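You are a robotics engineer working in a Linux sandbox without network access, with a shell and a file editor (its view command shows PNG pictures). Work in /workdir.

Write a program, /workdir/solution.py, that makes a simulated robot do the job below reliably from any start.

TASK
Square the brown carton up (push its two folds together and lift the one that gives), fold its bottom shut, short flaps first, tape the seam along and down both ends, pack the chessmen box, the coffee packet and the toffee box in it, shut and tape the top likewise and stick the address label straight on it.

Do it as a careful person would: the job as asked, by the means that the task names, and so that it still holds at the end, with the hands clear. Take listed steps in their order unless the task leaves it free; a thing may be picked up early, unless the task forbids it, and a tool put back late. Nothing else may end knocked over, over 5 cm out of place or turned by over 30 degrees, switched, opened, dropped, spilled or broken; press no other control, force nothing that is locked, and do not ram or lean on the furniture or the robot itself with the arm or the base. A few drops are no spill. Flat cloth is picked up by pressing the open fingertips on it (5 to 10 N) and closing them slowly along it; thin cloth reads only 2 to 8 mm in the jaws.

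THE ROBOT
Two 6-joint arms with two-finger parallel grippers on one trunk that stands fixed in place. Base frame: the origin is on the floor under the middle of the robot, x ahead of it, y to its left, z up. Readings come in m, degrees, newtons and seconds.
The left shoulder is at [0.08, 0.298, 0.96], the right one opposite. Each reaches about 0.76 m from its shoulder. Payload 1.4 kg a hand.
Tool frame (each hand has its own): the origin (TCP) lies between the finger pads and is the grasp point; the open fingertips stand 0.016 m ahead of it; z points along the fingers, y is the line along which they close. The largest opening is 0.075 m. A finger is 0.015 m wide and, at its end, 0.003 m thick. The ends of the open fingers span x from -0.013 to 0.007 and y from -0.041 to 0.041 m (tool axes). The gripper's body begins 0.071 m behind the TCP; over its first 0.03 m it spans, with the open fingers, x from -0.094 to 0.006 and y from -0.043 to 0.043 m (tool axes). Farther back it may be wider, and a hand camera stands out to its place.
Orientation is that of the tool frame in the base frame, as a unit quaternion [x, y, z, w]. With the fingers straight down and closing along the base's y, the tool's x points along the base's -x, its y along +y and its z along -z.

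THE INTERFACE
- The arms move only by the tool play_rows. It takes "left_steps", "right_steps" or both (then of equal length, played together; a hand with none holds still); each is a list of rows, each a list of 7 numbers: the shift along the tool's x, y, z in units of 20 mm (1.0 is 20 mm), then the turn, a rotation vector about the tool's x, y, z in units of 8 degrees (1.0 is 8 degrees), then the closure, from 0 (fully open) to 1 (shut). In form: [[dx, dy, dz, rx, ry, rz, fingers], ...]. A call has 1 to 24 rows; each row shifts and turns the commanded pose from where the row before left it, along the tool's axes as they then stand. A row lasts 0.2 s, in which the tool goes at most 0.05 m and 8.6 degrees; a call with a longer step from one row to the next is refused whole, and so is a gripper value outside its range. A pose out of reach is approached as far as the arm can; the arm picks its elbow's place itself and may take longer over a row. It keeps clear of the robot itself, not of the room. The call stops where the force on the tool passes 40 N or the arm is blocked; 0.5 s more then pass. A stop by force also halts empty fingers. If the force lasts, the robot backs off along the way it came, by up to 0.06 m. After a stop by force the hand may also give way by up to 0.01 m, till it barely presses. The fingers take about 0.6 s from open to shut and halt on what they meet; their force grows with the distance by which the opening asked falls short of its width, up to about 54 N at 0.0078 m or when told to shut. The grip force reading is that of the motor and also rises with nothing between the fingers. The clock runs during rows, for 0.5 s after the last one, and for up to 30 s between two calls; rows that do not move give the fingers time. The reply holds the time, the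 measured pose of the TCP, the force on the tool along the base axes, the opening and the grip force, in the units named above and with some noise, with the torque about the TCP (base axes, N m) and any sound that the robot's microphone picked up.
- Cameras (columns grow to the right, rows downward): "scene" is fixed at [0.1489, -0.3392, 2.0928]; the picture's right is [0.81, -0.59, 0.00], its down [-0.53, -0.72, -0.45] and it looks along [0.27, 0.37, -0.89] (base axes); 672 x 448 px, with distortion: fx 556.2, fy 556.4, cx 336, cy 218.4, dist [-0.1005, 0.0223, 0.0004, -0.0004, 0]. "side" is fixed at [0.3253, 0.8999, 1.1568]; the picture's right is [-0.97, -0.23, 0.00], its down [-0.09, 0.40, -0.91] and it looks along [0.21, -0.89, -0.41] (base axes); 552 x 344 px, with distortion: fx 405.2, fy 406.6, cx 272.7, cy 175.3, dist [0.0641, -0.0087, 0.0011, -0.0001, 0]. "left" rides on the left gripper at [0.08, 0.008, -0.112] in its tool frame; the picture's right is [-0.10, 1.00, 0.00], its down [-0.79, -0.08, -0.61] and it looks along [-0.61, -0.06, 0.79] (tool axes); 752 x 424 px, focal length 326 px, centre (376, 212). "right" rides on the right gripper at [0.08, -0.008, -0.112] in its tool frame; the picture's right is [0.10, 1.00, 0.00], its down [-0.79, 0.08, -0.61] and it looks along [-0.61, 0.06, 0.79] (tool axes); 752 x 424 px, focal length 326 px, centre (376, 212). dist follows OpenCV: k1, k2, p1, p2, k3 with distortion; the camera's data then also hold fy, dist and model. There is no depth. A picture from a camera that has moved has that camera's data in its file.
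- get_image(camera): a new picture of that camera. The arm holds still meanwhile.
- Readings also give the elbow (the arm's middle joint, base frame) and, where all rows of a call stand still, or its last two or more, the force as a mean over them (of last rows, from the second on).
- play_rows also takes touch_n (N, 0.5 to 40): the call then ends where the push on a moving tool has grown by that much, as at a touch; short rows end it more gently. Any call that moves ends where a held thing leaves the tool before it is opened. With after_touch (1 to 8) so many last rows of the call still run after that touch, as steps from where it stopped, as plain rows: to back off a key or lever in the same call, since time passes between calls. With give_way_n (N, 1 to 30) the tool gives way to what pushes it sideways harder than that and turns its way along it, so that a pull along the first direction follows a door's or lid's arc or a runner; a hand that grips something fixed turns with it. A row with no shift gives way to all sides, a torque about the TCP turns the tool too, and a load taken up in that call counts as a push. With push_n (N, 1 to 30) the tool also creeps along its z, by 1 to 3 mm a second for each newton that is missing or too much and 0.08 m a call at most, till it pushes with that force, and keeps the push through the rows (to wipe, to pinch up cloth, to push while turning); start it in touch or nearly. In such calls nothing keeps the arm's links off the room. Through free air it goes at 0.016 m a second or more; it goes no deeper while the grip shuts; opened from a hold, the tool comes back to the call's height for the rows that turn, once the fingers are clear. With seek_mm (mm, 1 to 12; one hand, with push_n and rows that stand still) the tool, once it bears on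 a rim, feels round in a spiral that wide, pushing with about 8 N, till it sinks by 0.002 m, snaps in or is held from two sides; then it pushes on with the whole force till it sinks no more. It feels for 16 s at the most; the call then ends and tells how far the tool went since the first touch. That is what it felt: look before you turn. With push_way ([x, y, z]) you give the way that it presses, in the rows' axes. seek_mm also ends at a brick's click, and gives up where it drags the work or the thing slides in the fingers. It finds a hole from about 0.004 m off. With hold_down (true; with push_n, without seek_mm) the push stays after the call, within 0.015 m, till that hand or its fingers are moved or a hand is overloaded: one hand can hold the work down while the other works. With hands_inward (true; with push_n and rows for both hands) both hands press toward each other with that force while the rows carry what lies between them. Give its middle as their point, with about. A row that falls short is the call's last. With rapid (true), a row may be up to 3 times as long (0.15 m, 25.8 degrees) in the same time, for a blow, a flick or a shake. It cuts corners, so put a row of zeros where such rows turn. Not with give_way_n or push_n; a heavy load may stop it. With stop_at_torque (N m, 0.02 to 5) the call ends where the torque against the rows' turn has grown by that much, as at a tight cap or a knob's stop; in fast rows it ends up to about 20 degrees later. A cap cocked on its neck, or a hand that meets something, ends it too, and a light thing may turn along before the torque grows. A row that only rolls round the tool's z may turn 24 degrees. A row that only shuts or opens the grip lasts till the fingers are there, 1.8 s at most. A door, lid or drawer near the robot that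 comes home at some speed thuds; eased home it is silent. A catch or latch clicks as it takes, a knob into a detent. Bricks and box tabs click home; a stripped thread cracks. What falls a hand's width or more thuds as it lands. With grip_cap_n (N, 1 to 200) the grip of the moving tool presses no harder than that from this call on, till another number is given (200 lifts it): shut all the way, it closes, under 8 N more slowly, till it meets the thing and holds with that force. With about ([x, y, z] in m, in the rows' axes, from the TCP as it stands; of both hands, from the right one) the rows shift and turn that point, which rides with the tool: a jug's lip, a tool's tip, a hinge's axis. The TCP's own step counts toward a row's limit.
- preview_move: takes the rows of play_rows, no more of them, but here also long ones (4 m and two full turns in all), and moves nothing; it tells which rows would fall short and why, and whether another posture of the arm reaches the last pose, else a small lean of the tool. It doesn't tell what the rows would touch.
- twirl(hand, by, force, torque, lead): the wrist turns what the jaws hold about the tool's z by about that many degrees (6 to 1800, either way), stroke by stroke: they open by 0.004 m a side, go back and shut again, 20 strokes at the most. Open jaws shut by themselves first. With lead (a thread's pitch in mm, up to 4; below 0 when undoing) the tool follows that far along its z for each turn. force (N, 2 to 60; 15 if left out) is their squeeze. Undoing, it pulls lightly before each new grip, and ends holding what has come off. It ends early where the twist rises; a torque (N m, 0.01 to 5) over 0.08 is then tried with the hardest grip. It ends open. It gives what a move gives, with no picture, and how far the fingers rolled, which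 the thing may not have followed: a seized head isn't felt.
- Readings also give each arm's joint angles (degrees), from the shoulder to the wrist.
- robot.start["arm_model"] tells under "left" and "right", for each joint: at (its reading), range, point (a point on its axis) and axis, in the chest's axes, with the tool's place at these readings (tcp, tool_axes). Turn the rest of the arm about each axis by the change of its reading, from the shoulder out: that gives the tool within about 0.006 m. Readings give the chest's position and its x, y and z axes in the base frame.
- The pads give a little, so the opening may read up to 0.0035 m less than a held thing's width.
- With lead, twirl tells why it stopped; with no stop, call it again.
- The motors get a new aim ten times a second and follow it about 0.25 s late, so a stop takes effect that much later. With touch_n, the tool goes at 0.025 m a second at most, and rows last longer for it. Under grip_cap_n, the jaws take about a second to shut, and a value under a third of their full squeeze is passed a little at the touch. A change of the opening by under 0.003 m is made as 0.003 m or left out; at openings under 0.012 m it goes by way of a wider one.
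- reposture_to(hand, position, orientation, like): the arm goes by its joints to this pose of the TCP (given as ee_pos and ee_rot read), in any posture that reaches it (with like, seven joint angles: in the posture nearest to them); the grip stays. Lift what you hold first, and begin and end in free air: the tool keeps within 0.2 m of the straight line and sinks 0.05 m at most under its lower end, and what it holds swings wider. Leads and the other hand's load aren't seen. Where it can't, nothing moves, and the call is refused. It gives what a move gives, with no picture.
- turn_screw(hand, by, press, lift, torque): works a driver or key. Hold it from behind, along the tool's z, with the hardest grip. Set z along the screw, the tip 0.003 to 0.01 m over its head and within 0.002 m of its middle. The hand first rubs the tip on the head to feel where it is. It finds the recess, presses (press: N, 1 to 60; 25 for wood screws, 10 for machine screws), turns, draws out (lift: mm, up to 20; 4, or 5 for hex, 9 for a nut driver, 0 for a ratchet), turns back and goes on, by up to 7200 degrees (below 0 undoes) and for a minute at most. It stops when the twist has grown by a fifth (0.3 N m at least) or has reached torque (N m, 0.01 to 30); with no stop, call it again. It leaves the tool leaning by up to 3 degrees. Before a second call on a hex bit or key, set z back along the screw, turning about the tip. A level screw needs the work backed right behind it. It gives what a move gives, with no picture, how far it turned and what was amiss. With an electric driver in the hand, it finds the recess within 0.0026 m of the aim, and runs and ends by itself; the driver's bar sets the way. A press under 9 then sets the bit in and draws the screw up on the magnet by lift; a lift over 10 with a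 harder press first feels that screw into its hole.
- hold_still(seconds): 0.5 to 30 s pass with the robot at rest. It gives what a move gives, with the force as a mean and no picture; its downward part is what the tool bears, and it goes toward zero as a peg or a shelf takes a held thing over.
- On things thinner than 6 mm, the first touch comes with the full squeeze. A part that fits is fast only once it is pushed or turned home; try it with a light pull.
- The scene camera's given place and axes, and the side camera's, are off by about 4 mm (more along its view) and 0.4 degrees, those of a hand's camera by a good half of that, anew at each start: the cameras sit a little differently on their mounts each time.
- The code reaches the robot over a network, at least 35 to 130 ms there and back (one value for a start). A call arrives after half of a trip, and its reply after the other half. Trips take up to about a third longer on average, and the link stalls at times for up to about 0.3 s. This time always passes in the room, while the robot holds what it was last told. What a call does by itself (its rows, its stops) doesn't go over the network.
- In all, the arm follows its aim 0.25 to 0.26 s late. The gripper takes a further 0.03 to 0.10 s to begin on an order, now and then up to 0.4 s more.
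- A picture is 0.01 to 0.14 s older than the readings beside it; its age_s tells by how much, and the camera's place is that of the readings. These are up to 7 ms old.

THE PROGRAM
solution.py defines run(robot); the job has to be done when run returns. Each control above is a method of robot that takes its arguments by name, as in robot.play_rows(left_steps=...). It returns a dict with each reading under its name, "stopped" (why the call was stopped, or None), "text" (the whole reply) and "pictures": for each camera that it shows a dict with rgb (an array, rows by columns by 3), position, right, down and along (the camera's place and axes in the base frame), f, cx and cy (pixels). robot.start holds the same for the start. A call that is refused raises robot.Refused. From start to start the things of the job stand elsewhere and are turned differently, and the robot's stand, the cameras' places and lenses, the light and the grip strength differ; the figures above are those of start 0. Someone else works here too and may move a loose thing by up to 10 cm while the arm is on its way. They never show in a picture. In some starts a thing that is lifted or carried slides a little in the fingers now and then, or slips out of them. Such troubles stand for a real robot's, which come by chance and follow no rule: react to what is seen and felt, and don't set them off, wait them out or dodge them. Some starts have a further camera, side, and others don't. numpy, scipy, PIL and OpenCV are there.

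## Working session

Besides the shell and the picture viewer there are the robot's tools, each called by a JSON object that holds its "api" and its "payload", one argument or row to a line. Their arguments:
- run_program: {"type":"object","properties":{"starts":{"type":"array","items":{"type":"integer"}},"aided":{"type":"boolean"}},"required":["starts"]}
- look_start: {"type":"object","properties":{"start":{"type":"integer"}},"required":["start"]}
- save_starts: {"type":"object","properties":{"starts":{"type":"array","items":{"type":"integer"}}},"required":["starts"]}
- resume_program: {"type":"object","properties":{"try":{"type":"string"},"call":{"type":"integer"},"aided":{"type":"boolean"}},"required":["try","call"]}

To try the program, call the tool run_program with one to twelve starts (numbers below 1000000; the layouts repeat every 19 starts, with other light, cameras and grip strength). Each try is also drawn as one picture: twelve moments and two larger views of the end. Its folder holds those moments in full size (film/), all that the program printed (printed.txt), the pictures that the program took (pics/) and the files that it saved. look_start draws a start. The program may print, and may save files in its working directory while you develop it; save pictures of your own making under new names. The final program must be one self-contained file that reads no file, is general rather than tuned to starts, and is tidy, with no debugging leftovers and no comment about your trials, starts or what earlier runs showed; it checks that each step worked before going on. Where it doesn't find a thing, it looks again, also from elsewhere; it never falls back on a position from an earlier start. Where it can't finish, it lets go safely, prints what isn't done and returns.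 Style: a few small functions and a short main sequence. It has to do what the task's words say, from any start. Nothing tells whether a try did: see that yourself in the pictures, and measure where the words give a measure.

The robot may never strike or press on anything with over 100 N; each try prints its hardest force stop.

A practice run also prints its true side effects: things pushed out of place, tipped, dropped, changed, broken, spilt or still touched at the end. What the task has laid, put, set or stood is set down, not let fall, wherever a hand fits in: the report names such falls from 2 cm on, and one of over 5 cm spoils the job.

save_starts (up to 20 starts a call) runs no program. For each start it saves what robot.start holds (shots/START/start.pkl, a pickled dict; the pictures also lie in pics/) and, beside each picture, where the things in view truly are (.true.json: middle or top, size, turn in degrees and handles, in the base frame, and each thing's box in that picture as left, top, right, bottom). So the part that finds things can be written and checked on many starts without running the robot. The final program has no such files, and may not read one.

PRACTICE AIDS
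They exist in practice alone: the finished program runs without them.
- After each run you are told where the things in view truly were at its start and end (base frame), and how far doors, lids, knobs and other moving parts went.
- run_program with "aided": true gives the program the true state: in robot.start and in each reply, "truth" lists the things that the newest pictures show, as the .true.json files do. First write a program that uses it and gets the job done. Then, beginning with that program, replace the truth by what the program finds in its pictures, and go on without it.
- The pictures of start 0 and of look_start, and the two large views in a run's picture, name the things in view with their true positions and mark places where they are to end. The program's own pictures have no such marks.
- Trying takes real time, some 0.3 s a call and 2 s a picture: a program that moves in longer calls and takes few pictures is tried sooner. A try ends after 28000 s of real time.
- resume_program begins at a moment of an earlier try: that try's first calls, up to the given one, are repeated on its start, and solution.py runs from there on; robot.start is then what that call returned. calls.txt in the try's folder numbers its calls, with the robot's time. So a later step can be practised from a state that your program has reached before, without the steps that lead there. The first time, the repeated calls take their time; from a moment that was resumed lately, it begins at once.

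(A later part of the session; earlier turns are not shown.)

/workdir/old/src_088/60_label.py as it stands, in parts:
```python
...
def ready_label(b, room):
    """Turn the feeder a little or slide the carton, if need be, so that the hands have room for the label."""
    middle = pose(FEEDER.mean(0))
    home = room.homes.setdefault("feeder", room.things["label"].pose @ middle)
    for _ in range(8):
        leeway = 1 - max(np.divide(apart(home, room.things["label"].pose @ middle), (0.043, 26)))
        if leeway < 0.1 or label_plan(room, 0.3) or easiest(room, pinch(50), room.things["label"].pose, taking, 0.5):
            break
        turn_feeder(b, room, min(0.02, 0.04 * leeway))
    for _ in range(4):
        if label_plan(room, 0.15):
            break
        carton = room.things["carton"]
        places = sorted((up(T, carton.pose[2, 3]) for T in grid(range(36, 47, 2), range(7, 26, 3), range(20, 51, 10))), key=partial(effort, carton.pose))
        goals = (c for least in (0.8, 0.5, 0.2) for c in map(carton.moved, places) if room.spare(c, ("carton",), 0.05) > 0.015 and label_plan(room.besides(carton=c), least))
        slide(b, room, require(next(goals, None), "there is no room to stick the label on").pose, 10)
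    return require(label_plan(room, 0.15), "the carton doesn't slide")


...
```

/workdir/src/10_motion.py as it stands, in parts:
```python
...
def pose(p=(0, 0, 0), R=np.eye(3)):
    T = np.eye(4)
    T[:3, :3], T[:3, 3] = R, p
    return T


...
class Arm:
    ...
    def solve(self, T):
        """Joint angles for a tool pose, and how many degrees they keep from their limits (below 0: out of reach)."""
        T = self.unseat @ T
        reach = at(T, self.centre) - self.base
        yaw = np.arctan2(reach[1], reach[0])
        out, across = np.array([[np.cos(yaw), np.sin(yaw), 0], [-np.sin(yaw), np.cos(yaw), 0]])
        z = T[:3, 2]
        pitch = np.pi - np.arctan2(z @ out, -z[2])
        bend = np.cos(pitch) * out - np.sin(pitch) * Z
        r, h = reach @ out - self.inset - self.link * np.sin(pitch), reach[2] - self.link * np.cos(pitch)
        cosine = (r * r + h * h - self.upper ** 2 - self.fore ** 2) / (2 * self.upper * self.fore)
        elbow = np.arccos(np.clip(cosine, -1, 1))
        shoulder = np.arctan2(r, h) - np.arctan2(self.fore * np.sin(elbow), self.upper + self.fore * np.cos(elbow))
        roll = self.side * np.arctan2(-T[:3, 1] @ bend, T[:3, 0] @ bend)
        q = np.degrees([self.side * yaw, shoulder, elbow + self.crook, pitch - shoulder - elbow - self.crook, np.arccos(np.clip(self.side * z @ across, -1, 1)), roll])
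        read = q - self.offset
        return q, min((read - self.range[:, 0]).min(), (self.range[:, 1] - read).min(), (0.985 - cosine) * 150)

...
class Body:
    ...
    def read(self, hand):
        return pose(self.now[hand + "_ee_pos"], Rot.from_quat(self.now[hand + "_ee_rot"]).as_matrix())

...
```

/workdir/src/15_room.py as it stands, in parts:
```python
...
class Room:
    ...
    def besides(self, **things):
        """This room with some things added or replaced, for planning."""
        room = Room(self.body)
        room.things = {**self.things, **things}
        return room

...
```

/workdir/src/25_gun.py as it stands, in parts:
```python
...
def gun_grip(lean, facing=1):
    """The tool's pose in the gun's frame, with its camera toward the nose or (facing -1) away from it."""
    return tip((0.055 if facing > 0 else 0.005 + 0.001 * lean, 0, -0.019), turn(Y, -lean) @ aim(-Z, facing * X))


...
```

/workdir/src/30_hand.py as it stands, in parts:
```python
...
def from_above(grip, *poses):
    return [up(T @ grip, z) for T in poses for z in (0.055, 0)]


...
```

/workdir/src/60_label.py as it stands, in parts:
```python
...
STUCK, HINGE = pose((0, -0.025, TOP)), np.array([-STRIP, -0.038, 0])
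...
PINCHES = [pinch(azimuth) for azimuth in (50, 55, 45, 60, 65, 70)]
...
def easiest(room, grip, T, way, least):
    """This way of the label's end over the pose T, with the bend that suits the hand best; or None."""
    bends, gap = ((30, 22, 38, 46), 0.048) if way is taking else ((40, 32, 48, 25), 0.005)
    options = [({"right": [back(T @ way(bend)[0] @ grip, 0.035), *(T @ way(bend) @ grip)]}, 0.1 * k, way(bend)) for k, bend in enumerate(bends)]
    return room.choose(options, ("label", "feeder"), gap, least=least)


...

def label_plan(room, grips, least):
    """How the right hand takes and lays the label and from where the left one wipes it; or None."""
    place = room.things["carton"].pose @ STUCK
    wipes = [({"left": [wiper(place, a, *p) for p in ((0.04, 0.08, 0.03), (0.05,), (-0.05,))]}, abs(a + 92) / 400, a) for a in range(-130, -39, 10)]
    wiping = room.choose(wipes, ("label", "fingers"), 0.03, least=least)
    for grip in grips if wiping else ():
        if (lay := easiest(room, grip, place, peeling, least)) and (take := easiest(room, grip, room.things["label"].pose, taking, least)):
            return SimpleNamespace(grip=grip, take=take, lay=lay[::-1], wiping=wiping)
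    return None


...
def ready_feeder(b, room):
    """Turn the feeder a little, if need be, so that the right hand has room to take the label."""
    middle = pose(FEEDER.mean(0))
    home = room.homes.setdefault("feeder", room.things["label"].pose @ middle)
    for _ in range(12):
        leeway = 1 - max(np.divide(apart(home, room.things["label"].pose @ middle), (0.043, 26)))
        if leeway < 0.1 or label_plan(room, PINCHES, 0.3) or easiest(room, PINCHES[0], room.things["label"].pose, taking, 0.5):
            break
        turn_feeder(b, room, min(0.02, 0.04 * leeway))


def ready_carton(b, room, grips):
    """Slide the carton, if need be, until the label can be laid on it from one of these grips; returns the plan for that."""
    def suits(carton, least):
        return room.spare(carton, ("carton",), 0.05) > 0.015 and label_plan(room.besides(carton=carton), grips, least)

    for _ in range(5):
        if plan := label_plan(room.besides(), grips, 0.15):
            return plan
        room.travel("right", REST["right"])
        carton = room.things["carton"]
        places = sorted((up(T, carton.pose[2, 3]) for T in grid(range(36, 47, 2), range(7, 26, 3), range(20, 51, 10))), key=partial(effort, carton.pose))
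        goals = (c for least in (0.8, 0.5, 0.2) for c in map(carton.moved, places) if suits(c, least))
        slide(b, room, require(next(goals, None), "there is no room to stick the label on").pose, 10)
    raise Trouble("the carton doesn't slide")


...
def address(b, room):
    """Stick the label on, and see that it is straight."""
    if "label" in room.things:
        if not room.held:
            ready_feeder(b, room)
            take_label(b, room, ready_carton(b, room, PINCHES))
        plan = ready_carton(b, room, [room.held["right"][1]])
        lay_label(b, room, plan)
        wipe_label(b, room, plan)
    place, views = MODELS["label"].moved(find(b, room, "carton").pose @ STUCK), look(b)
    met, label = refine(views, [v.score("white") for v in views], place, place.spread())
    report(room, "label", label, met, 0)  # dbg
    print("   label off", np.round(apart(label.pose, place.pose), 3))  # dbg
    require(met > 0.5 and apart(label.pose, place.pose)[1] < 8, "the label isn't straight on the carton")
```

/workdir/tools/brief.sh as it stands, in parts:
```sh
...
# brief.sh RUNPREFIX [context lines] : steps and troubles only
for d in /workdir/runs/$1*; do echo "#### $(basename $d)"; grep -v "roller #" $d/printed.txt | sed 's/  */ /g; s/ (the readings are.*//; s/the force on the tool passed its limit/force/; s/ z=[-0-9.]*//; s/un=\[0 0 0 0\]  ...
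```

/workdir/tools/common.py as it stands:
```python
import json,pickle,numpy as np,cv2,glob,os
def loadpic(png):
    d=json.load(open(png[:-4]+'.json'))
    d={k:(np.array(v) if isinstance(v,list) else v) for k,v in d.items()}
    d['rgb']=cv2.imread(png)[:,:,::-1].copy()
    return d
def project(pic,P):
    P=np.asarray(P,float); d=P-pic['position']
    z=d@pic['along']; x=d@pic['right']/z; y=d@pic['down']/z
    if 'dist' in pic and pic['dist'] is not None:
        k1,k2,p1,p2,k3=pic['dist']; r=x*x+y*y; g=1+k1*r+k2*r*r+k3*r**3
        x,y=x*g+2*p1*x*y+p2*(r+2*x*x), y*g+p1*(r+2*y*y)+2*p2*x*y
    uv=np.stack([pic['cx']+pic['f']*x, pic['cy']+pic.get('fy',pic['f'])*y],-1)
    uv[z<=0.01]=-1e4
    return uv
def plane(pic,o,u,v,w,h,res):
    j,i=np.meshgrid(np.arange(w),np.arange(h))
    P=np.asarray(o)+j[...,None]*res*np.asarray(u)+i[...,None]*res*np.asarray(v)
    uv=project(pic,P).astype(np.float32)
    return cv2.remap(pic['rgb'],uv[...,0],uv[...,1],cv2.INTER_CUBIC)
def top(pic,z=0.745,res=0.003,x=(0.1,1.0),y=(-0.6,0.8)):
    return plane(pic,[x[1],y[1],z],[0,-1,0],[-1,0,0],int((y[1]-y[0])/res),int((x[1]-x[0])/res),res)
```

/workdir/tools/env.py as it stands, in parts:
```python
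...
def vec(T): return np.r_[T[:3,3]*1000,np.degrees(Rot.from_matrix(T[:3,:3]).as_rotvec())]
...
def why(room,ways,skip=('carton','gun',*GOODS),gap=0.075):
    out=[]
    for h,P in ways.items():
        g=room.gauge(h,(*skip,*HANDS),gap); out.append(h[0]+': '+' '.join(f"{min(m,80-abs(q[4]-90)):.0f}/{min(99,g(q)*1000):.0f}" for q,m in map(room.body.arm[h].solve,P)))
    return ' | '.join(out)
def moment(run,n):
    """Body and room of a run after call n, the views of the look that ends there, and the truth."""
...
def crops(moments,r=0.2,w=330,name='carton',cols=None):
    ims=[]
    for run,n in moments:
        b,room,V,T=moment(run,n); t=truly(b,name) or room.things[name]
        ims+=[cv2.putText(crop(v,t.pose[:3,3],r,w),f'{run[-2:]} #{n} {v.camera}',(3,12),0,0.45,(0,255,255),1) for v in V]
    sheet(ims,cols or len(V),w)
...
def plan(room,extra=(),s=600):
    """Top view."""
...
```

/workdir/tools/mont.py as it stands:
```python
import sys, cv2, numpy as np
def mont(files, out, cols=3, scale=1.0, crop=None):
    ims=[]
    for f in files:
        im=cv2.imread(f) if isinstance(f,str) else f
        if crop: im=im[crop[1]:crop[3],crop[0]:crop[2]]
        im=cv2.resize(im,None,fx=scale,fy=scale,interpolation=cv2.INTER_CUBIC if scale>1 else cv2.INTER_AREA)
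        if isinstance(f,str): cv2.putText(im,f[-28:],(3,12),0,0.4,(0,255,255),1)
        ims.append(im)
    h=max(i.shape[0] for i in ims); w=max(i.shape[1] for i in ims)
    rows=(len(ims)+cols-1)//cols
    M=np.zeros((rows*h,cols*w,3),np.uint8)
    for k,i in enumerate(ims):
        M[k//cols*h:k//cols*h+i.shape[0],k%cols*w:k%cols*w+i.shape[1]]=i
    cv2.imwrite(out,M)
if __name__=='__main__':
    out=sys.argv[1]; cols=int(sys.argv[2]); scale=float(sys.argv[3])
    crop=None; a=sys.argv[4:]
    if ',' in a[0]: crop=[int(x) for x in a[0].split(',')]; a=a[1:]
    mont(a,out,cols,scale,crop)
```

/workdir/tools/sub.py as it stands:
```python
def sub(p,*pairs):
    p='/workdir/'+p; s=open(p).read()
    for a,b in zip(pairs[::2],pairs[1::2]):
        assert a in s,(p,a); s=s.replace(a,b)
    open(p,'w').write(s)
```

```bash
cd /workdir; cat > /tmp/g.py <<'E'
exec(open('/workdir/tools/env.py').read())
b,room,V,T=moment('089_start117',260)
g=room.things['gun']; print(vec(g.pose).round(), vec(room.homes['gun']).round())
for f in (-1,1):
  for lean in (45,35,25,15,5,-3,-15,-30):
    print(f,lean,why(room,{'left':from_above(gun_grip(lean,f),g.pose)},('gun','fingers'),0.055), b.arm['left'].solve(g.pose@gun_grip(lean,f))[0].round())
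print(b.arm['left'].range)
cv2.imwrite('/workdir/v/a.png',plan(room))
E
python3 /tmp/g.py
```

```text
[ 641.  538.  769.   -0.   -0. -111.] [331. 451. 769.  -0.   0.  16.]
-1 45 l: -238/65 -234/24 [ -25.   90.   14.  113.   61. -146.]
-1 35 l: -205/87 -198/45 [ -24.   88.   14.  105.   66. -141.]
-1 25 l: -171/92 -162/48 [ -23.   87.   14.   98.   72. -137.]
-1 15 l: -137/94 -127/52 [ -21.   86.   14.   91.   79. -133.]
-1 5 l: -104/80 -95/55 [ -20.   86.   14.   84.   86. -131.]
-1 -3 l: -79/66 -71/44 [ -19.   87.   14.   79.   92. -130.]
-1 -15 l: -45/45 -39/23 [ -17.   88.   14.   70.  102. -129.]
-1 -30 l: -11/26 -11/13 [ -15.   91.   14.   57.  114. -130.]
1 45 l: -304/48 -308/10 [-29.  95.  14. 109.  63.  31.]
1 35 l: -265/59 -264/19 [-28.  93.  14. 102.  68.  36.]
1 25 l: -224/70 -220/28 [-26.  90.  14.  96.  73.  40.]
1 15 l: -183/81 -176/38 [-25.  89.  14.  89.  80.  43.]
1 5 l: -142/92 -134/49 [-23.  87.  14.  83.  86.  46.]
1 -3 l: -110/80 -101/55 [-21.  86.  14.  79.  92.  48.]
1 -15 l: -65/61 -56/41 [-18.  86.  14.  72. 102.  50.]
1 -30 l: -14/36 -6/20 [-14.  87.  14.  62. 114.  51.]
[[-148.  173.]
 [ -88.  118.]
 [   2.  175.]
 [ -88.   88.]
 [   2.  178.]
 [-118.  118.]]
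```

View /workdir/v/a.png

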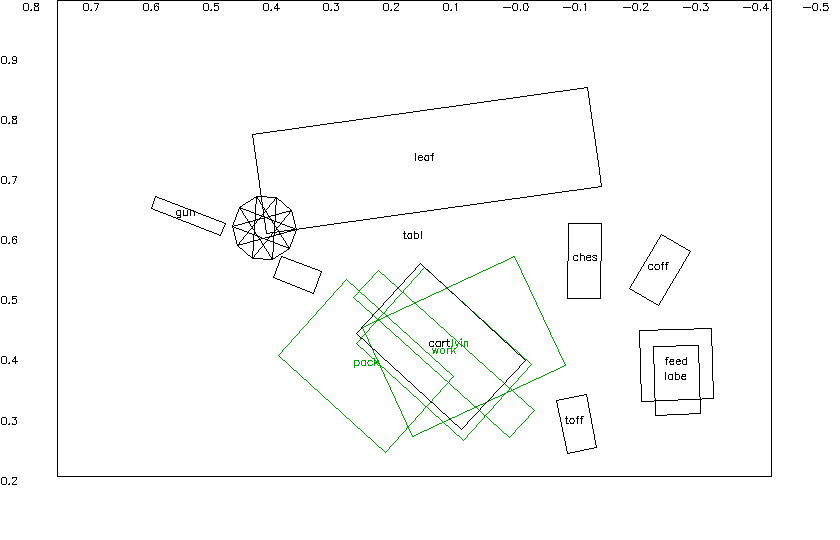

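```bash
cd /workdir; sed -n '/^== 12/,$p' runs/089_start118/printed.txt | grep -v "^ *see" | head -24 | cut -c1-160; cat > /tmp/g.py <<'E'
exec(open('/workdir/tools/env.py').read())
for n in (674,680,685,690):
    try: b,room,V,T=moment('089_start118',n)
    except KeyError: print('no',n); continue
    print(n,room.held.keys(),vec(room.things['label'].pose).round(1),vec(room.things['carton'].pose).round(1))
    r=room.besides(); place=room.things['carton'].pose@STUCK
    for k,g in enumerate(PINCHES):
        out=[]
        for P,w in((place,peeling),(room.things['label'].pose,taking)):
            out.append(r.ease if easiest(r,g,P,w,-5) else None)
        print('  ',k,out, 'held' if room.held and np.allclose(g,room.held['right'][1]) else '')
E
python3 /tmp/g.py; sed -n '/^== 8/,/^== 10/p' runs/089_start128/printed.txt | grep -E "down|inside|gripped|see.*(carton|coffee)" | cut -c1-170 | tail -32
```

```text
== 12 stick the label on #588 t=1095 cpu=79
push feeder 0.02 (1.0, 0.08) [  5.  30. -85.]
 pushed #599 [0.409 0.119 0.792] yaw=47.5 z=1.00 a=93 un=[90 90 90 90] ov=[90 91 90 90] | r [ 4 -8 -1] 3d F=[-14  -8   6] o=0.0 
    inside ches [-13 -45 -23] y-2 t0 coff [-16  24 -25] y-1 t0 toff [-16   0  13] y0 t3
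push feeder 0.02 (1.0, 0.08) [  5.  30. -85.]
 pushed #627 [0.409 0.119 0.792] yaw=47.5 z=1.00 a=93 un=[90 90 90 90] ov=[90 91 90 90] | r [ 2 -7 -3] 3d F=[-16  -7   5] o=0.0 
    inside ches [-13 -45 -23] y-2 t0 coff [-16  24 -25] y-1 t0 toff [-16   0  13] y0 t3
push feeder 0.02 (1.0, 0.08) [  5.  30. -85.]
 pushed #655 [0.409 0.119 0.792] yaw=47.5 z=1.00 a=93 un=[90 90 90 90] ov=[90 91 90 90] | r [ 4 -6 -1] 3d F=[-10 -13   8] o=0.0 
    inside ches [-13 -45 -23] y-2 t0 coff [-16  24 -25] y-1 t0 toff [-16   0  13] y0 t3
 under #682 [0.409 0.119 0.792] yaw=47.5 z=1.00 a=93 un=[90 90 90 90] ov=[90 91 90 90] | r [-1  1  0] 0d F=[ 1 -1 -2] o=48.0 
 pinched #683 [0.409 0.119 0.792] yaw=47.5 z=1.00 a=93 un=[90 90 90 90] ov=[90 91 90 90] | r [2 2 5] 1d F=[ 0 -1  1] o=0.4 
Trouble: there is no room to stick the label on
   at address/ready_carton/require #685 [74.9, 0.4] snap
Trouble: there is no room to stick the label on
   at address/ready_carton/require #690 [74.9, 0.4] snap
Trouble: there is no room to stick the label on
   at address/ready_carton/require #695 [74.9, 0.4] snap
Trouble: there is no room to stick the label on
   at address/ready_carton/require #700 [74.9, 0.4] snap
Trouble: there is no room to stick the label on
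   at address/ready_carton/require #705 [74.9, 0.4] snap
Trouble: there is no room to stick the label on
   at address/ready_carton/require #710 [74.9, 0.4] snap
674 dict_keys([]) [ 267.1 -206.   815.    -0.    -0.     5.6] [406.4 115.  794.2  -0.    0.   47.6]
   0 [(1.0, 0.0), None] 
   1 [(0.79, 0.0), None] 
   2 [(1.0, 0.0), None] 
   3 [(0.38, 0.1), None] 
   4 [(-1.21, 0.1), (-1.79, 0.3)] 
   5 [(-4.23, 0.1), (-0.14, 0.3)] 
680 dict_keys([]) [ 275.5 -206.2  815.    -0.    -0.     9.7] [406.4 115.  794.2  -0.    0.   47.6]
   0 [(1.0, 0.0), (-4.0, 0.3)] 
   1 [(0.79, 0.0), (-2.13, 0.3)] 
   2 [(1.0, 0.0), None] 
   3 [(0.38, 0.1), (0.42, 0.3)] 
   4 [(-1.21, 0.1), (0.77, 0.3)] 
   5 [(-4.23, 0.1), (-0.2, 0.3)] 
685 dict_keys(['right']) [ 274.5 -203.4  815.    -0.    -0.     9.5] [406.4 115.  794.2  -0.    0.   47.6]
   0 [(1.0, 0.0), (-4.41, 0.3)] 
   1 [(0.79, 0.0), (-2.55, 0.3)] 
   2 [(1.0, 0.0), None] 
   3 [(0.38, 0.1), (-0.24, 0.3)] held
   4 [(-1.21, 0.1), (0.77, 0.3)] 
   5 [(-4.23, 0.1), (-0.19, 0.3)] 
690 dict_keys(['right']) [ 274.5 -203.4  815.    -0.    -0.     9.5] [406.4 115.  794.2  -0.    0.   47.6]
   0 [(1.0, 0.0), (-4.41, 0.3)] 
   1 [(0.79, 0.0), (-2.55, 0.3)] 
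   2 [(1.0, 0.0), None] 
   3 [(0.38, 0.1), (-0.24, 0.3)] held
   4 [(-1.21, 0.1), (0.77, 0.3)] 
   5 [(-4.23, 0.1), (-0.19, 0.3)] 
  see #323 coffee met=0.10/3 [ 0.473 -0.323  0.76 ] yaw=38 err=[-7  0  0] 0.1
  see #327 carton met=0.91/1 [0.409 0.118 0.794] yaw=48.2 z=1.00 a=92 un=[90 90 90 90] ov=[2 3 1 1] err=[ 0 -2  1] -0.2 a-1
  see #335 carton met=0.91/1 [0.39  0.257 0.794] yaw=48.9 z=1.00 a=91 un=[90 90 90 90] ov=[1 4 1 1] err=[-1 -1  1] 0.8 a-2
 gripped #343  | r [1 1 0] 0d F=[2 0 0] o=54.7 
 gripped #358  | l [ 1 -2  1] 0d F=[-3  4  1] o=54.7 
  see #364 carton met=0.84/1 [0.391 0.257 0.794] yaw=48.0 z=1.00 a=91 un=[90 90 90 90] ov=[2 4 1 1] err=[ 0 -1  1] -0.1 a-1
 down #366 [0.392 0.258 0.793] yaw=48.1 z=1.00 a=92 un=[90 90 90 90] ov=[1 1 1 0] | l [ 2 -2  3] 0d F=[ 1  0 -2] o=54.7 
    inside ches [-10 -36 -25] y1 t0
  see #374 carton met=0.90/1 [0.394 0.256 0.794] yaw=47.0 z=1.00 a=91 un=[90 90 90 90] ov=[2 4 1 1] err=[ 0 -2  1] -0.0 a-1
 gripped #380  | r [1 1 0] 0d F=[-1  1  0] o=55.4 
 gripped #395  | l [ 1 -3  2] 0d F=[-4  4  1] o=55.8 
  see #401 carton met=0.79/1 [0.394 0.255 0.794] yaw=46.9 z=1.00 a=91 un=[90 90 90 90] ov=[2 4 1 1] err=[ 0 -2  1] -0.2 a-2
 down #403 [0.395 0.257 0.793] yaw=47.1 z=1.00 a=92 un=[90 90 90 90] ov=[1 1 1 0] | l [-3 -5 16] 1d F=[-1  4 26] o=55.4 
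    inside ches [-10 -36 -25] y1 t0
Trouble: the coffee packet doesn't go down in the carton
  see #414 carton met=0.88/1 [0.394 0.256 0.794] yaw=47.2 z=1.00 a=91 un=[90 90 90 90] ov=[2 4 1 1] err=[-1 -2  1] 0.1 a-1
 gripped #420  | l [ 1 -2  1] 0d F=[ 2 -4  1] o=55.4 
  see #426 carton met=0.79/1 [0.394 0.255 0.794] yaw=47.1 z=1.00 a=91 un=[90 90 90 90] ov=[2 4 1 1] err=[-1 -2  1] 0.0 a-1
 down #428 [0.395 0.257 0.793] yaw=47.1 z=1.00 a=92 un=[90 90 90 90] ov=[1 1 1 0] | l [-4 -5 16] 1d F=[ 0  5 29] o=55.1 
    inside ches [-10 -36 -25] y1 t0
Trouble: the coffee packet doesn't go down in the carton
  see #439 carton met=0.89/1 [0.394 0.256 0.794] yaw=47.3 z=1.00 a=91 un=[90 90 90 90] ov=[2 4 1 1] err=[ 0 -1  1] 0.2 a-1
 gripped #445  | l [ 1 -2  2] 0d F=[-2  2 -1] o=55.4 
  see #451 carton met=0.80/1 [0.394 0.256 0.794] yaw=47.0 z=1.00 a=92 un=[90 90 90 90] ov=[1 4 2 1] err=[ 0 -1  1] -0.1 a-1
 down #453 [0.395 0.257 0.793] yaw=47.1 z=1.00 a=92 un=[90 90 90 90] ov=[1 1 1 0] | l [-3 -5 16] 2d F=[ 1  5 28] o=55.4 
    inside ches [-10 -36 -25] y1 t0
Trouble: the coffee packet doesn't go down in the carton
  see #464 carton met=0.89/1 [0.394 0.257 0.794] yaw=47.2 z=1.00 a=91 un=[90 90 90 90] ov=[2 5 2 1] err=[ 0 -1  1] 0.1 a-1
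 gripped #470  | l [ 2 -2  3] 0d F=[-2  2  0] o=55.4 
  see #476 carton met=0.81/1 [0.393 0.256 0.794] yaw=47.1 z=1.00 a=91 un=[90 90 90 90] ov=[1 5 2 1] err=[-1 -2  1] 0.0 a-2
 down #478 [0.395 0.257 0.793] yaw=47.1 z=1.00 a=92 un=[90 90 90 90] ov=[1 1 1 0] | l [-2 -2  5] 1d F=[0 0 2] o=55.4 
    inside ches [-11 -43 -25] y-2 t0 coff [-15  25 -26] y-0 t0
```

```bash
cd /workdir; sed -n '/^== 5/,/^== 6/p' runs/089_start129/printed.txt | grep -v "see.*\(coffee\|toffee\|chess\|label\|gun\)" | sed 's/  */ /g; s/ z=[-0-9.]*//' | cut -c1-175 | tail -42; grep -h "  tape \[" runs/089*/printed.txt | sed 's/  */ /g' | awk '{print $(NF-8),$(NF-7),$(NF-6),"|",$(NF-5),$(NF-4),$(NF-3),$(NF-2),$(NF-1),$NF}' | tr '\n' ';'; cat > /tmp/g.py <<'E'
exec(open('/workdir/tools/env.py').read())
crops([('089_start129',311)],r=0.19,w=420)
E
python3 /tmp/g.py
```

```text
 gun in hand [ 0.5 0.1 2.2 0.1 -0.5 0.1] 0.95
 roller #283 [-107 5 -44] [-5 -1 -6] true -128 2 -44 s85 c[16 -2 0] o=21.8 rip
 roller #284 [-108 7 -12] [-2 -1 -7] true -125 6 -12 s86 c[16 -2 0] o=21.8 
 roller #285 [-110 2 17] [-2 3 -9] true -126 1 17 s81 c[16 -2 0] o=21.8 
 roller #286 [-83 2 14] [-1 3 -8] true -97 2 15 s76 c[16 -2 0] o=21.8 
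 roller #287 [-86 5 6] [ 1 1 13] true -98 0 14 s76 c[16 -5 0] o=21.8 snap, rip
 roller #290 [84 6 8] [ 0 -1 7] true 64 2 14 s47 c[16 -5 0] o=21.8 rip, rip
 roller #292 [99 3 8] [-4 2 1] true 82 -2 13 s47 c[16 -5 0] o=21.8 rip
 roller #293 [148 0 -4] [-8 4 -6] true 131 -6 -0 s51 c[16 -5 0] o=21.8 rip
 roller #294 [137 -1 -28] [ 9 -1 -1] true 130 -4 -26 s43 c[16 -5 0] o=21.8 rip
 roller #295 [137 0 -35] [ 6 1 -1] true 129 -4 -32 s42 c[16 -3 0] o=21.8 
 roller #296 [136 0 -46] [ 6 0 -1] true 129 -5 -43 s42 c[16 -3 0] o=21.8 rip
 roller #297 [136 1 -45] [ 9 -2 -6] true 129 -3 -44 s50 c[16 -3 0] o=21.8 snap
 roller #298 [168 1 -39] [-3 1 -7] true 154 -5 -36 s55 c[16 -3 0] o=21.8 
 put #303 | l [-1 -1 4] 0d F=[-2 -3 0] o=21.8 
 see #311 carton met=0.73/1 [0.409 0.109 0.866] yaw=47.0 a=83 un=[0 0 0 0] ov=[90 90 90 90] err=[-11 -5 0] -0.5 a-6
 tape [31 29 29 28 27 27 27 27 28 27 0 0 2 99 99 99]
Trouble: the tape has a gap
 at step/tape/require #311 [74.7, 75.0] snap
 see #315 carton met=0.91/2 [0.412 0.114 0.866] yaw=48.5 a=87 un=[0 0 0 0] ov=[90 90 90 90] err=[-8 0 0] 1.1 a-2
 again #317 [0.42 0.114 0.865] yaw=47.5 a=89 un=[0 1 2 0] ov=[90 91 90 90] | l [-6 1 -7] 2d F=[-1 0 16] o=0.0 
 shut #320 [0.42 0.114 0.865] yaw=47.5 a=89 un=[0 1 2 0] ov=[90 91 90 90] | l [-1 1 2] 0d F=[-4 -3 -2] o=0.0 | r [ -3 -4 -13] 2d F=[-2 -1 19] o=75.0 
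 see #325 carton met=0.89/1 [0.414 0.114 0.866] yaw=48.6 a=88 un=[0 0 0 0] ov=[90 90 90 90] err=[-6 0 0] 1.1 a-1
 gripped #332 | l [-1 -1 1] 0d F=[1 0 0] o=21.8 | r [ -3 -5 -13] 2d F=[-2 0 19] o=75.0 
 gun in hand [ 0.9 0.1 0.6 0.2 -0.8 0.2] 0.94
 roller #338 [-118 5 -46] [-7 1 -4] true -127 -1 -45 s84 c[ 4 -5 0] o=21.8 rip
 roller #339 [-118 7 -12] [-3 2 -8] true -125 1 -12 s84 c[ 4 -5 0] o=21.8 rip
 roller #340 [-110 4 16] [-2 2 -9] true -114 -1 16 s81 c[ 4 -5 0] o=21.8 
 roller #341 [-84 4 14] [ 0 0 -3] true -90 -1 14 s75 c[ 4 -5 0] o=21.8 rip
 roller #342 [-85 5 6] [-1 0 13] true -88 -0 14 s75 c[ 4 -7 0] o=21.8 rip
 roller #345 [83 5 7] [-6 2 5] true 77 4 13 s47 c[ 4 -6 0] o=21.8 rip, rip
 roller #347 [99 3 9] [-3 2 0] true 92 4 14 s47 c[ 4 -6 0] o=21.8 
 roller #348 [149 0 -5] [-7 4 -6] true 144 -2 -1 s51 c[ 4 -6 0] o=21.8 rip
 roller #349 [127 2 -25] [ 7 -2 -3] true 130 2 -22 s41 c[ 4 -6 0] o=21.8 rip
 roller #350 [126 1 -33] [ 7 0 -1] true 131 2 -30 s42 c[ 4 -6 0] o=21.8 
 roller #351 [126 1 -45] [ 7 0 -1] true 128 2 -42 s41 c[ 4 -6 0] o=21.8 rip
 roller #352 [125 1 -47] [11 -3 -2] true 130 3 -45 s50 c[ 4 -6 0] o=21.8 snap
 roller #353 [167 1 -41] [-6 4 -5] true 166 2 -39 s56 c[ 4 -6 0] o=21.8 
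 put #358 | l [-2 0 3] 0d F=[ 0 -1 -2] o=21.8 
 see #366 carton met=0.92/1 [0.412 0.114 0.866] yaw=48.5 a=87 un=[0 0 0 0] ov=[90 90 90 90] err=[-8 0 0] 1.0 a-2
 tape [29 29 29 28 28 27 27 27 27 28 29 29 28 99 99 99]
== 6 lay the carton on its side #366 t=735 cpu=56
26 25 24 | 26 24 25 99 99 99];25 25 25 | 10 11 10 99 99 99];32 32 32 | 24 23 21 99 99 99];31 30 30 | 15 15 14 99 99 99];30 29 22 | 22 20 21 99 99 99];27 26 26 | 9 9 9 99 99 99];31 24 25 | 25 24 26 99 99 99];27 26 27 | 16 17 17 99 99 99];35 34 25 | 23 22 23 99 99 99];31 31 31 | 13 13 11 99 99 99];25 24 23 | 25 22 23 99 99 99];22 22 21 | 14 13 11 99 99 99];26 25 20 | 26 26 25 99 99 99];24 25 23 | 15 12 14 99 99 99];27 28 27 | 0 0 2 99 99 99];27 27 28 | 29 29 28 99 99 99];25 25 25 | 21 22 20 99 99 99];30 29 28 | 27 26 27 99 99 99];30 30 28 | 19 18 17 99 99 99];30 28 28 | 28 28 28 99 99 99];26 26 27 | 24 23 24 99 99 99];28 28 28 | 32 32 32 99 99 99];27 26 26 | 28 28 27 99 99 99];
```

View /workdir/v/a.png

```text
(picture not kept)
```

```bash
cd /workdir; cat tools/sub.py; grep -n "dbg" src/50_tape.py src/55_goods.py src/30_hand.py | cut -c1-200; cat > /tmp/e.py <<'E'
exec(open('/workdir/tools/sub.py').read())
sub('src/10_motion.py','np.clip(cosine, -1, 1))','np.clip(cosine, -1, 0.995))')
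sub('src/60_label.py','''def label_plan(room, grips, least):
    """How the right hand takes and lays the label and from where the left one wipes it; or None."""''','''def label_plan(room, least, held=None):
    """How the right hand takes the label (unless it is held) and lays it, and from where the left one wipes it; or None."""''',
'''    for grip in grips if wiping else ():
        if (lay := easiest(room, grip, place, peeling, least)) and (take := easiest(''','''    for grip in held[1:] if held else PINCHES:
        if wiping and (lay := easiest(room, grip, place, peeling, least)) and (take := held or easiest(''',
'label_plan(room, PINCHES, 0.3)','label_plan(room, 0.3)',
'''def ready_carton(b, room, grips):
    """Slide the carton, if need be, until the label can be laid on it from one of these grips; returns the plan for that."""''','''def ready_carton(b, room):
    """Slide the carton, if need be, until the label can be laid on it; returns the plan for that."""''',
'label_plan(room.besides(carton=carton), grips, least)','label_plan(room.besides(carton=carton), least, room.held.get("right"))',
'label_plan(room.besides(), grips, 0.15)','label_plan(room.besides(), 0.15, room.held.get("right"))',
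'ready_carton(b, room, PINCHES))','ready_carton(b, room))',
'ready_carton(b, room, [room.held["right"][1]])','ready_carton(b, room)')
E
python3 /tmp/e.py; cat src/35_square.py src/40_handle.py | grep -v "# dbg"
```

```text
def sub(p,*pairs):
    p='/workdir/'+p; s=open(p).read()
    for a,b in zip(pairs[::2],pairs[1::2]):
        assert a in s,(p,a); s=s.replace(a,b)
    open(p,'w').write(s)
src/50_tape.py:52:    print("   gun in hand", (x * [1e3, 1e3, 1e3, 1, 1, 1]).round(1), round(met, 2))  # dbg
src/50_tape.py:60:    rolled(b, carton, grip)  # dbg
src/50_tape.py:104:    print("   tape", (100 * np.nan_to_num(np.fmax.reduce(contrasts), nan=0.99)[[*range(0, 39, 4), *range(39, 45)]]).astype(int))  # dbg


OUTER = (0, -0.0375, TIP)


def left_fold(flat):
    """The frame on the table at the middle of the lying carton's left fold, with y to the left."""
    return flat.wall(0) @ pose((-LONG / 2, -CARD, 0), aim(Y, -Z))


def at_folds(flat, angle, shift=0.0, force=0.0, away=0.0, height=0.0, catch=0.003):
    """The left and the right fingertip on the folds when the carton has opened to this angle; catch raises the right one."""
    F, a, y = left_fold(flat), np.radians(angle), -shift * ramp(angle, min(flat.angle + 28, 80), 100)
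    across = np.array([0, LONG + WIDE * np.cos(a), -WIDE * np.sin(a)])
    left = tip((0, y + 0.002 + away, 0.01 * ramp(angle, 14, 36) + height), turn(X, -32) @ DOWN, (0, -0.003, TIP))
    right = tip((0, y - 1.6 * away, height + catch - 0.0065 * ramp(angle, 12, 50)) - across, turn(X, 30) @ DOWN, OUTER)
    push = force * F[:3, :3] @ unit(across)
    return Step(F @ left, -push - 3 * Z * (force > 0 and angle < 14)), Step(F @ right, push, OUTER)


def on_top(tube, angle, force=0.0, roll=1.0):
    """The right fingertip on the lying tube's upper wall, which it shears to this angle."""
    a, R = np.radians(angle), leaning(45 * ramp(roll, 0.2, 1), 32 + 18 * roll, 12 - 17 * ramp(roll, 0, 0.5))
    T = tip((0, 0.065 - LONG - WIDE * np.cos(a), WIDE * np.sin(a) + 2 * CARD), R, (0.007, 0.0375, TIP))
    return Step(left_fold(tube) @ T, -force * Z, (0, 0.0375, TIP))


def squared(flat, shift):
    return Carton(left_fold(flat) @ pose((0, -shift - LONG / 2, WIDE / 2 + CARD), LYING))


def squaring_place(room, skip=()):
    """Where the flat carton should lie, how far it goes to the right while it opens, and the space that all this takes."""
    flat, options = room.things["carton"], []
    goals = [flat.pose] + [T @ pose(flat.pose[2, 3] * Z, LYING) for T in grid(range(36, 51, 2), range(2, 35, 2), range(-10, 31, 8))]
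    for shift in (0.03, 0.08, 0.12, 0.16, 0.2):
        tube = squared(flat, shift)
        left, right = zip(at_folds(flat, flat.angle, away=0.012), at_folds(flat, 100, shift))
        ways = dict(left=[s.T for s in left], right=[s.T for s in (*right, *(on_top(tube, a, 0, ramp(a, 102, 135)) for a in (100, 112, 124, 135)))] + scoop(tube))
        for T in goals:
            D = T @ inv(flat.pose)
            options.append(({h: D @ w for h, w in ways.items()}, 0.3 * effort(T, flat.pose) + 0.45 * (T is not flat.pose) + 1.5 * abs(shift - 0.08), (T, shift)))

    def space(T, shift):
        fingers = at(T, [block((-0.24, 0.24), (0, 0.02), (-0.03, 0.03))])
        return Thing(np.eye(4), [flat.moved(blend(flat.pose, T, s)).solid() for s in (0.25, 0.5, 0.75, 1)] + [squared(flat.moved(T), shift).solid(), fingers])

    least = min(0.005, room.spare(flat, ("carton", *skip), 0.07) - 0.004)
    T, shift = require(room.choose(options, ("carton", "fingers", *skip), 0.075, lambda option: room.spare(space(*option), ("carton", *skip), 0.07) > least),
                       "there is no room to square the carton")
    return T, shift, space(T, shift)


def level_fingertip(b, flat, height):
    """Touch the table with the right fingertip and raise it to this height on the fold; returns the catch for that."""
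    folds, rise = partial(at_folds, flat, flat.angle), WIDE * np.sin(np.radians(flat.angle))
    b.pair([folds(away=0.012, height=0.02), folds(away=0.01, height=-0.001, catch=-0.003 - rise)], speed=0.05, rest=1)
    wanted, catch = at(b.tool("right"), OUTER)[2] + height + rise, 0.0
    for away in (0.01, 0.008, 0.005):
        b.pair([folds(away=away, height=-0.001, catch=catch)], speed=0.04)
        catch += wanted - at(b.tool("right"), OUTER)[2]
    return catch - 0.001


def open_up(b, room, shift):
    """Push the flat carton's folds together and lift the right one, which gives."""
    def push(*stages, speed=0.07):
        b.pair([at_folds(flat, max(angle, flat.angle), shift, force if angle >= flat.angle else min(force, 4), catch=catch) for angle, force in stages], speed=speed)
        check(b, room, stages[-1])
        return np.linalg.norm(at(b.tool("left"), (0, -0.003, TIP)) - at(b.tool("right"), OUTER))

    b.closure.update(left=1, right=0)
    flat = room.things["carton"]
    for hand, step in zip(HANDS, at_folds(flat, flat.angle, away=0.012, height=0.025)):
        room.travel(hand, step.T, rest=1)
    flat = confirm(b, room, "carton")
    flat = set_on(Carton(flat.pose, 2), flat.pose) if flat.angle < 6 else flat
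    catch = level_fingertip(b, flat, room.fold_height) if flat.angle < 12 else 0.003
    b.pair([at_folds(flat, flat.angle, away=0.005 + 0.007 * (flat.angle >= 12), catch=catch)], speed=0.05)
    span = push((2, 0), (2, 6), speed=0.04)
    require(span > 0.35 or flat.angle > 12, "the fingertips miss the folds")
    if push((6, 8), (7, 22)) < span - 0.06 and flat.angle < 12:
        room.fold_height -= 0.0012
        b.pair([at_folds(flat, flat.angle, height=0.05)])
        raise Trouble("a fingertip slips off its fold")
    room.things["carton"] = squared(flat, shift)
    room.homes["carton"] = room.things["carton"].pose
    if push((12, 20), (16, 17), (20, 14), (30, 8)) > span - 0.007 and flat.angle < 12:
        room.fold_height += 0.0009
        push((20, 8), (10, 8), (2, 6), (2, 0))
        raise Trouble("the carton doesn't open")
    push((40, 6), (50, 5), (60, 5), (70, 4), (80, 4), (90, 4), (100, 4))


def overbend(b, room):
    """Shear the open tube well past square and hold it there, so that it springs back to square."""
    tube, left = room.things["carton"], b.goal["left"].T
    b.move(left=pose(-0.002 * tube.pose[:3, 0]) @ left, right=on_top(tube, 100, roll=0), speed=0.06)
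    b.move(right=on_top(tube, 102, 8, 0))
    check(b, room, "on top")
    b.move(left=[back(left, 0.03), pose(-0.03 * tube.pose[:3, 0]) @ back(left, 0.07)])
    rest(b, room, "left")
    b.move(right=[on_top(tube, a, 8, (a - 102) / 33) for a in range(105, 136, 5)], speed=0.08)
    check(b, room, "over")
    b.wait(20)
    room.things["carton"] = tube
    b.move(right=[on_top(tube, a, 3) for a in range(135, 89, -5)] + [up(on_top(tube, 90).T, 0.04)], speed=0.08)


def slide_flat(b, room):
    """Slide the flat carton to where it can be squared; returns how far it may go to the right while it opens."""
    for _ in range(4):
        T, shift, room.places["flat"] = squaring_place(room)
        if T is room.things["carton"].pose:
            return shift
        drag(b, room, "carton", T, dict(left=(-0.13, 0.006, 0), right=(0.13, 0.006, 0)), 5)
    raise Trouble("the flat carton doesn't slide into place")


def square(b, room):
    if abs(room.things["carton"].angle - 90) > 10:
        open_up(b, room, slide_flat(b, room))
        overbend(b, room)
        rest(b, room, "right")
        require(abs(find(b, room, "carton", *postures(room)).angle - 90) < 10, "the carton doesn't stay square")


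HOLD = on_flap(-0.03, 0.055, -52, -1)
TILT = 24


def low_way(room, carton, goal, hands):
    """Poses of the carton on a low way to the goal that clears the other things and along which the hands(pose) reach."""
    def clear(way):
        return min(distances((LATTICE @ carton.moved(T).boxes()).reshape(-1, 3), others).min() for T in way[1:-1]) / 0.025

    others, options = np.concatenate([thing.solid() for name, thing in room.things.items() if name not in ("carton", "table")]), []
    for lift, x, y in product((0.025, 0.06, 0.095), (0, -0.03, 0.03), (0, 0.025, 0.05, -0.025)):
        way = [set_on(carton, pose(np.sin(np.pi * s) ** 0.5 * np.array([x, y, 0])) @ blend(carton.pose, goal, s), lift).pose for s in np.linspace(0, 1, 9)]
        options.append(({hand: [hands(T)[hand] for T in way] for hand in hands(goal)}, 4 * lift + 2 * np.hypot(x, y), way))
    way = room.choose(options, ("carton",), 0, clear, least=-9)
    return way


def hold(b, room, hand="right", side=0, grip=HOLD):
    """Take the carton by an open flap."""
    b.closure[hand] = 0.4
    room.travel(hand, back(room.things["carton"].flap(side) @ grip, 0.06), keep=0.02, rest=1)
    T = confirm(b, room, "carton").flap(side) @ grip
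    b.move(**{hand: [back(T, 0.05), T]}, speed=0.08)
    clamp(b, hand, CARD)
    check(b, room, "held")


def release(b, room, hand):
    let_go(b, room, hand, 0.035)
    b.move(**{hand: back(b.goal[hand].T, 0.06)}, rest=1)
    return find(b, room, "carton")


def slide(b, room, goal, force):
    """Slide the carton to a pose by a fingertip of each free hand on its upper face."""
    carton = room.things["carton"]
    top = np.r_[carton.pose[:2, 3], carton.boxes()[..., 2].max()]
    sides = dict(left=0) if room.held else dict(left=0.075, right=-0.075)
    drag(b, room, "carton", goal, {hand: at(inv(carton.pose), top + y * Y) for hand, y in sides.items()}, force)


def flap_grips(carton, goal):
    """Options for taking the carton all or part of the way to the goal by an open flap."""
    for share, hand, side, skew, facing in product((1, 0.5, 0.25), HANDS, np.flatnonzero(carton.over < 15), (52, 30, 10, -15), (-1, 1)):
        T, grip = blend(carton.pose, goal, share), on_flap(0.03 * facing * (1 - side % 2), 0.055, skew * facing, facing)
        poses = [back(c.flap(side) @ grip, d) for c in (carton, carton.moved(T)) for d in (0.06, 0)]
        yield {hand: poses}, 2 * (1 - share) + side % 2 / 3 + abs(skew - 45) / 200, (hand, side, grip, T)


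def bring(b, room, place):
    """Slide the carton to a pose, by one of its flaps if a hand can take one."""
    for _ in range(4):
        carton = room.things["carton"] = room.things["carton"].renamed(place[:3, :3])
        goal = set_on(carton, place).pose
        if effort(goal, carton.pose) < 0.065:
            return
        chosen = room.choose(flap_grips(carton, goal), ("carton",), 0.045)
        if not chosen:
            slide(b, room, goal, 5)
            continue
        hand, side, grip, T = chosen
        rest(b, room, HANDS[hand == "left"])
        hold(b, room, hand, side, grip)
        room.things["carton"] = room.things["carton"].moved(T)
        end = room.things["carton"].flap(side) @ grip
        b.move(**{hand: pose(0.007 * unit((end - b.goal[hand].T)[:3, 3] * (1, 1, 0))) @ end}, speed=0.08)
        release(b, room, hand)
        rest(b, room, hand)


def scoop(lying):
    """The right hand's poses before and on the upper flap of the lying carton."""
    T = lying.flap(2, 0) @ pose(0.065 * Z) @ spun(X, TILT) @ pose(-0.065 * Z) @ HOLD
    return [back(T, 0.06), T]


def stand(b, room):
    """Lift the lying carton by its upper flap and stand it on its far end."""
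    if room.things["carton"].stands():
        return
    room.things["carton"] = room.things["carton"].renamed(LYING)
    if not room.choose([({"right": scoop(room.things["carton"])}, 0, True)], ("carton",), 0.05, least=0.1):
        bring(b, room, room.homes["carton"])
    b.closure["right"] = 0.35
    room.travel("right", scoop(room.things["carton"])[0], keep=0.015, rest=1)
    carton = confirm(b, room, "carton")
    edge = carton.flap(0, under=True) @ pose((0, -CARD, FLAP * (carton.under[0] < 45)))
    tipped = [edge @ spun(X, t) @ inv(edge) @ carton.pose for t in np.linspace(0, TILT, 4)]
    grip, goal = inv(carton.pose) @ carton.flap(2, 0) @ HOLD, set_on(carton, room.places["work"].pose @ spun(Z, 180))
    way = low_way(room, carton.moved(tipped[-1]), goal.pose, lambda T: {"right": T @ grip})
    b.move(right=scoop(carton), speed=0.06)
    b.grip("right", 0.8, 2)
    b.move(right=[tip(at(T @ grip, TIP * Z), b.goal["right"].T[:3, :3]) for T in tipped], speed=0.08)
    clamp(b, "right", CARD)
    room.things["carton"] = goal.renamed(room.places["work"].pose[:3, :3])
    b.move(right=[T @ grip for T in way], speed=0.1, spin=25)
    b.move(right=goal.pose @ grip, speed=0.04)
    check(b, room, "stood")
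    release(b, room, "right")
    room.places.pop("flat", None)


def at_ends(T, force=0.0, away=0.0):
    """The left and the right fingertip on the end walls of a carton in this pose."""
    axle, end = np.array([0, 0.035, 0.008]), (LONG / 2 + CARD + 0.002 + away) * X
    pivot = aim(Z, T[:3, 0]) @ turn(X, 40 * T[2, 2] - 15) @ leaning(0, 51) @ turn(Z, -35 * T[2, 2])
    return Step(T @ tip(axle + end, leaning(-90, 70, -26)), -force * T[:3, 0]), Step(tip(at(T, axle - end), pivot), force * T[:3, 0])


def lay(b, room):
    """Take the standing carton between both hands and roll it onto its side: the left one drives, the right one is the pivot."""
    if not room.things["carton"].stands():
        return
    bring(b, room, room.places["work"].pose)
    b.closure.update(left=1, right=1)
    for hand, step in zip(HANDS, at_ends(room.things["carton"].pose, away=0.025)):
        room.travel(hand, step.T, keep=0.02, rest=1)
    carton = confirm(b, room, "carton")
    goal = set_on(carton, room.places["lying"].pose @ spun(X, 90))
    way = low_way(room, carton, goal.pose, lambda T: {hand: step.T for hand, step in zip(HANDS, at_ends(T))})
    b.pair([at_ends(carton.pose, away=0.02), at_ends(carton.pose), at_ends(carton.pose, 10)], speed=0.04)
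    check(b, room, "squeezed")
    room.things["carton"] = goal.renamed(LYING)
    room.homes["carton"] = room.things["carton"].pose
    b.pair([at_ends(T, 10) for T in way], speed=0.1, spin=30)
    check(b, room, "turned")
    b.pair([at_ends(goal.pose, 10), at_ends(goal.pose), at_ends(goal.pose, away=0.025)], speed=0.04)
    rest(b, room, "left")
    find(b, room, "carton")
```

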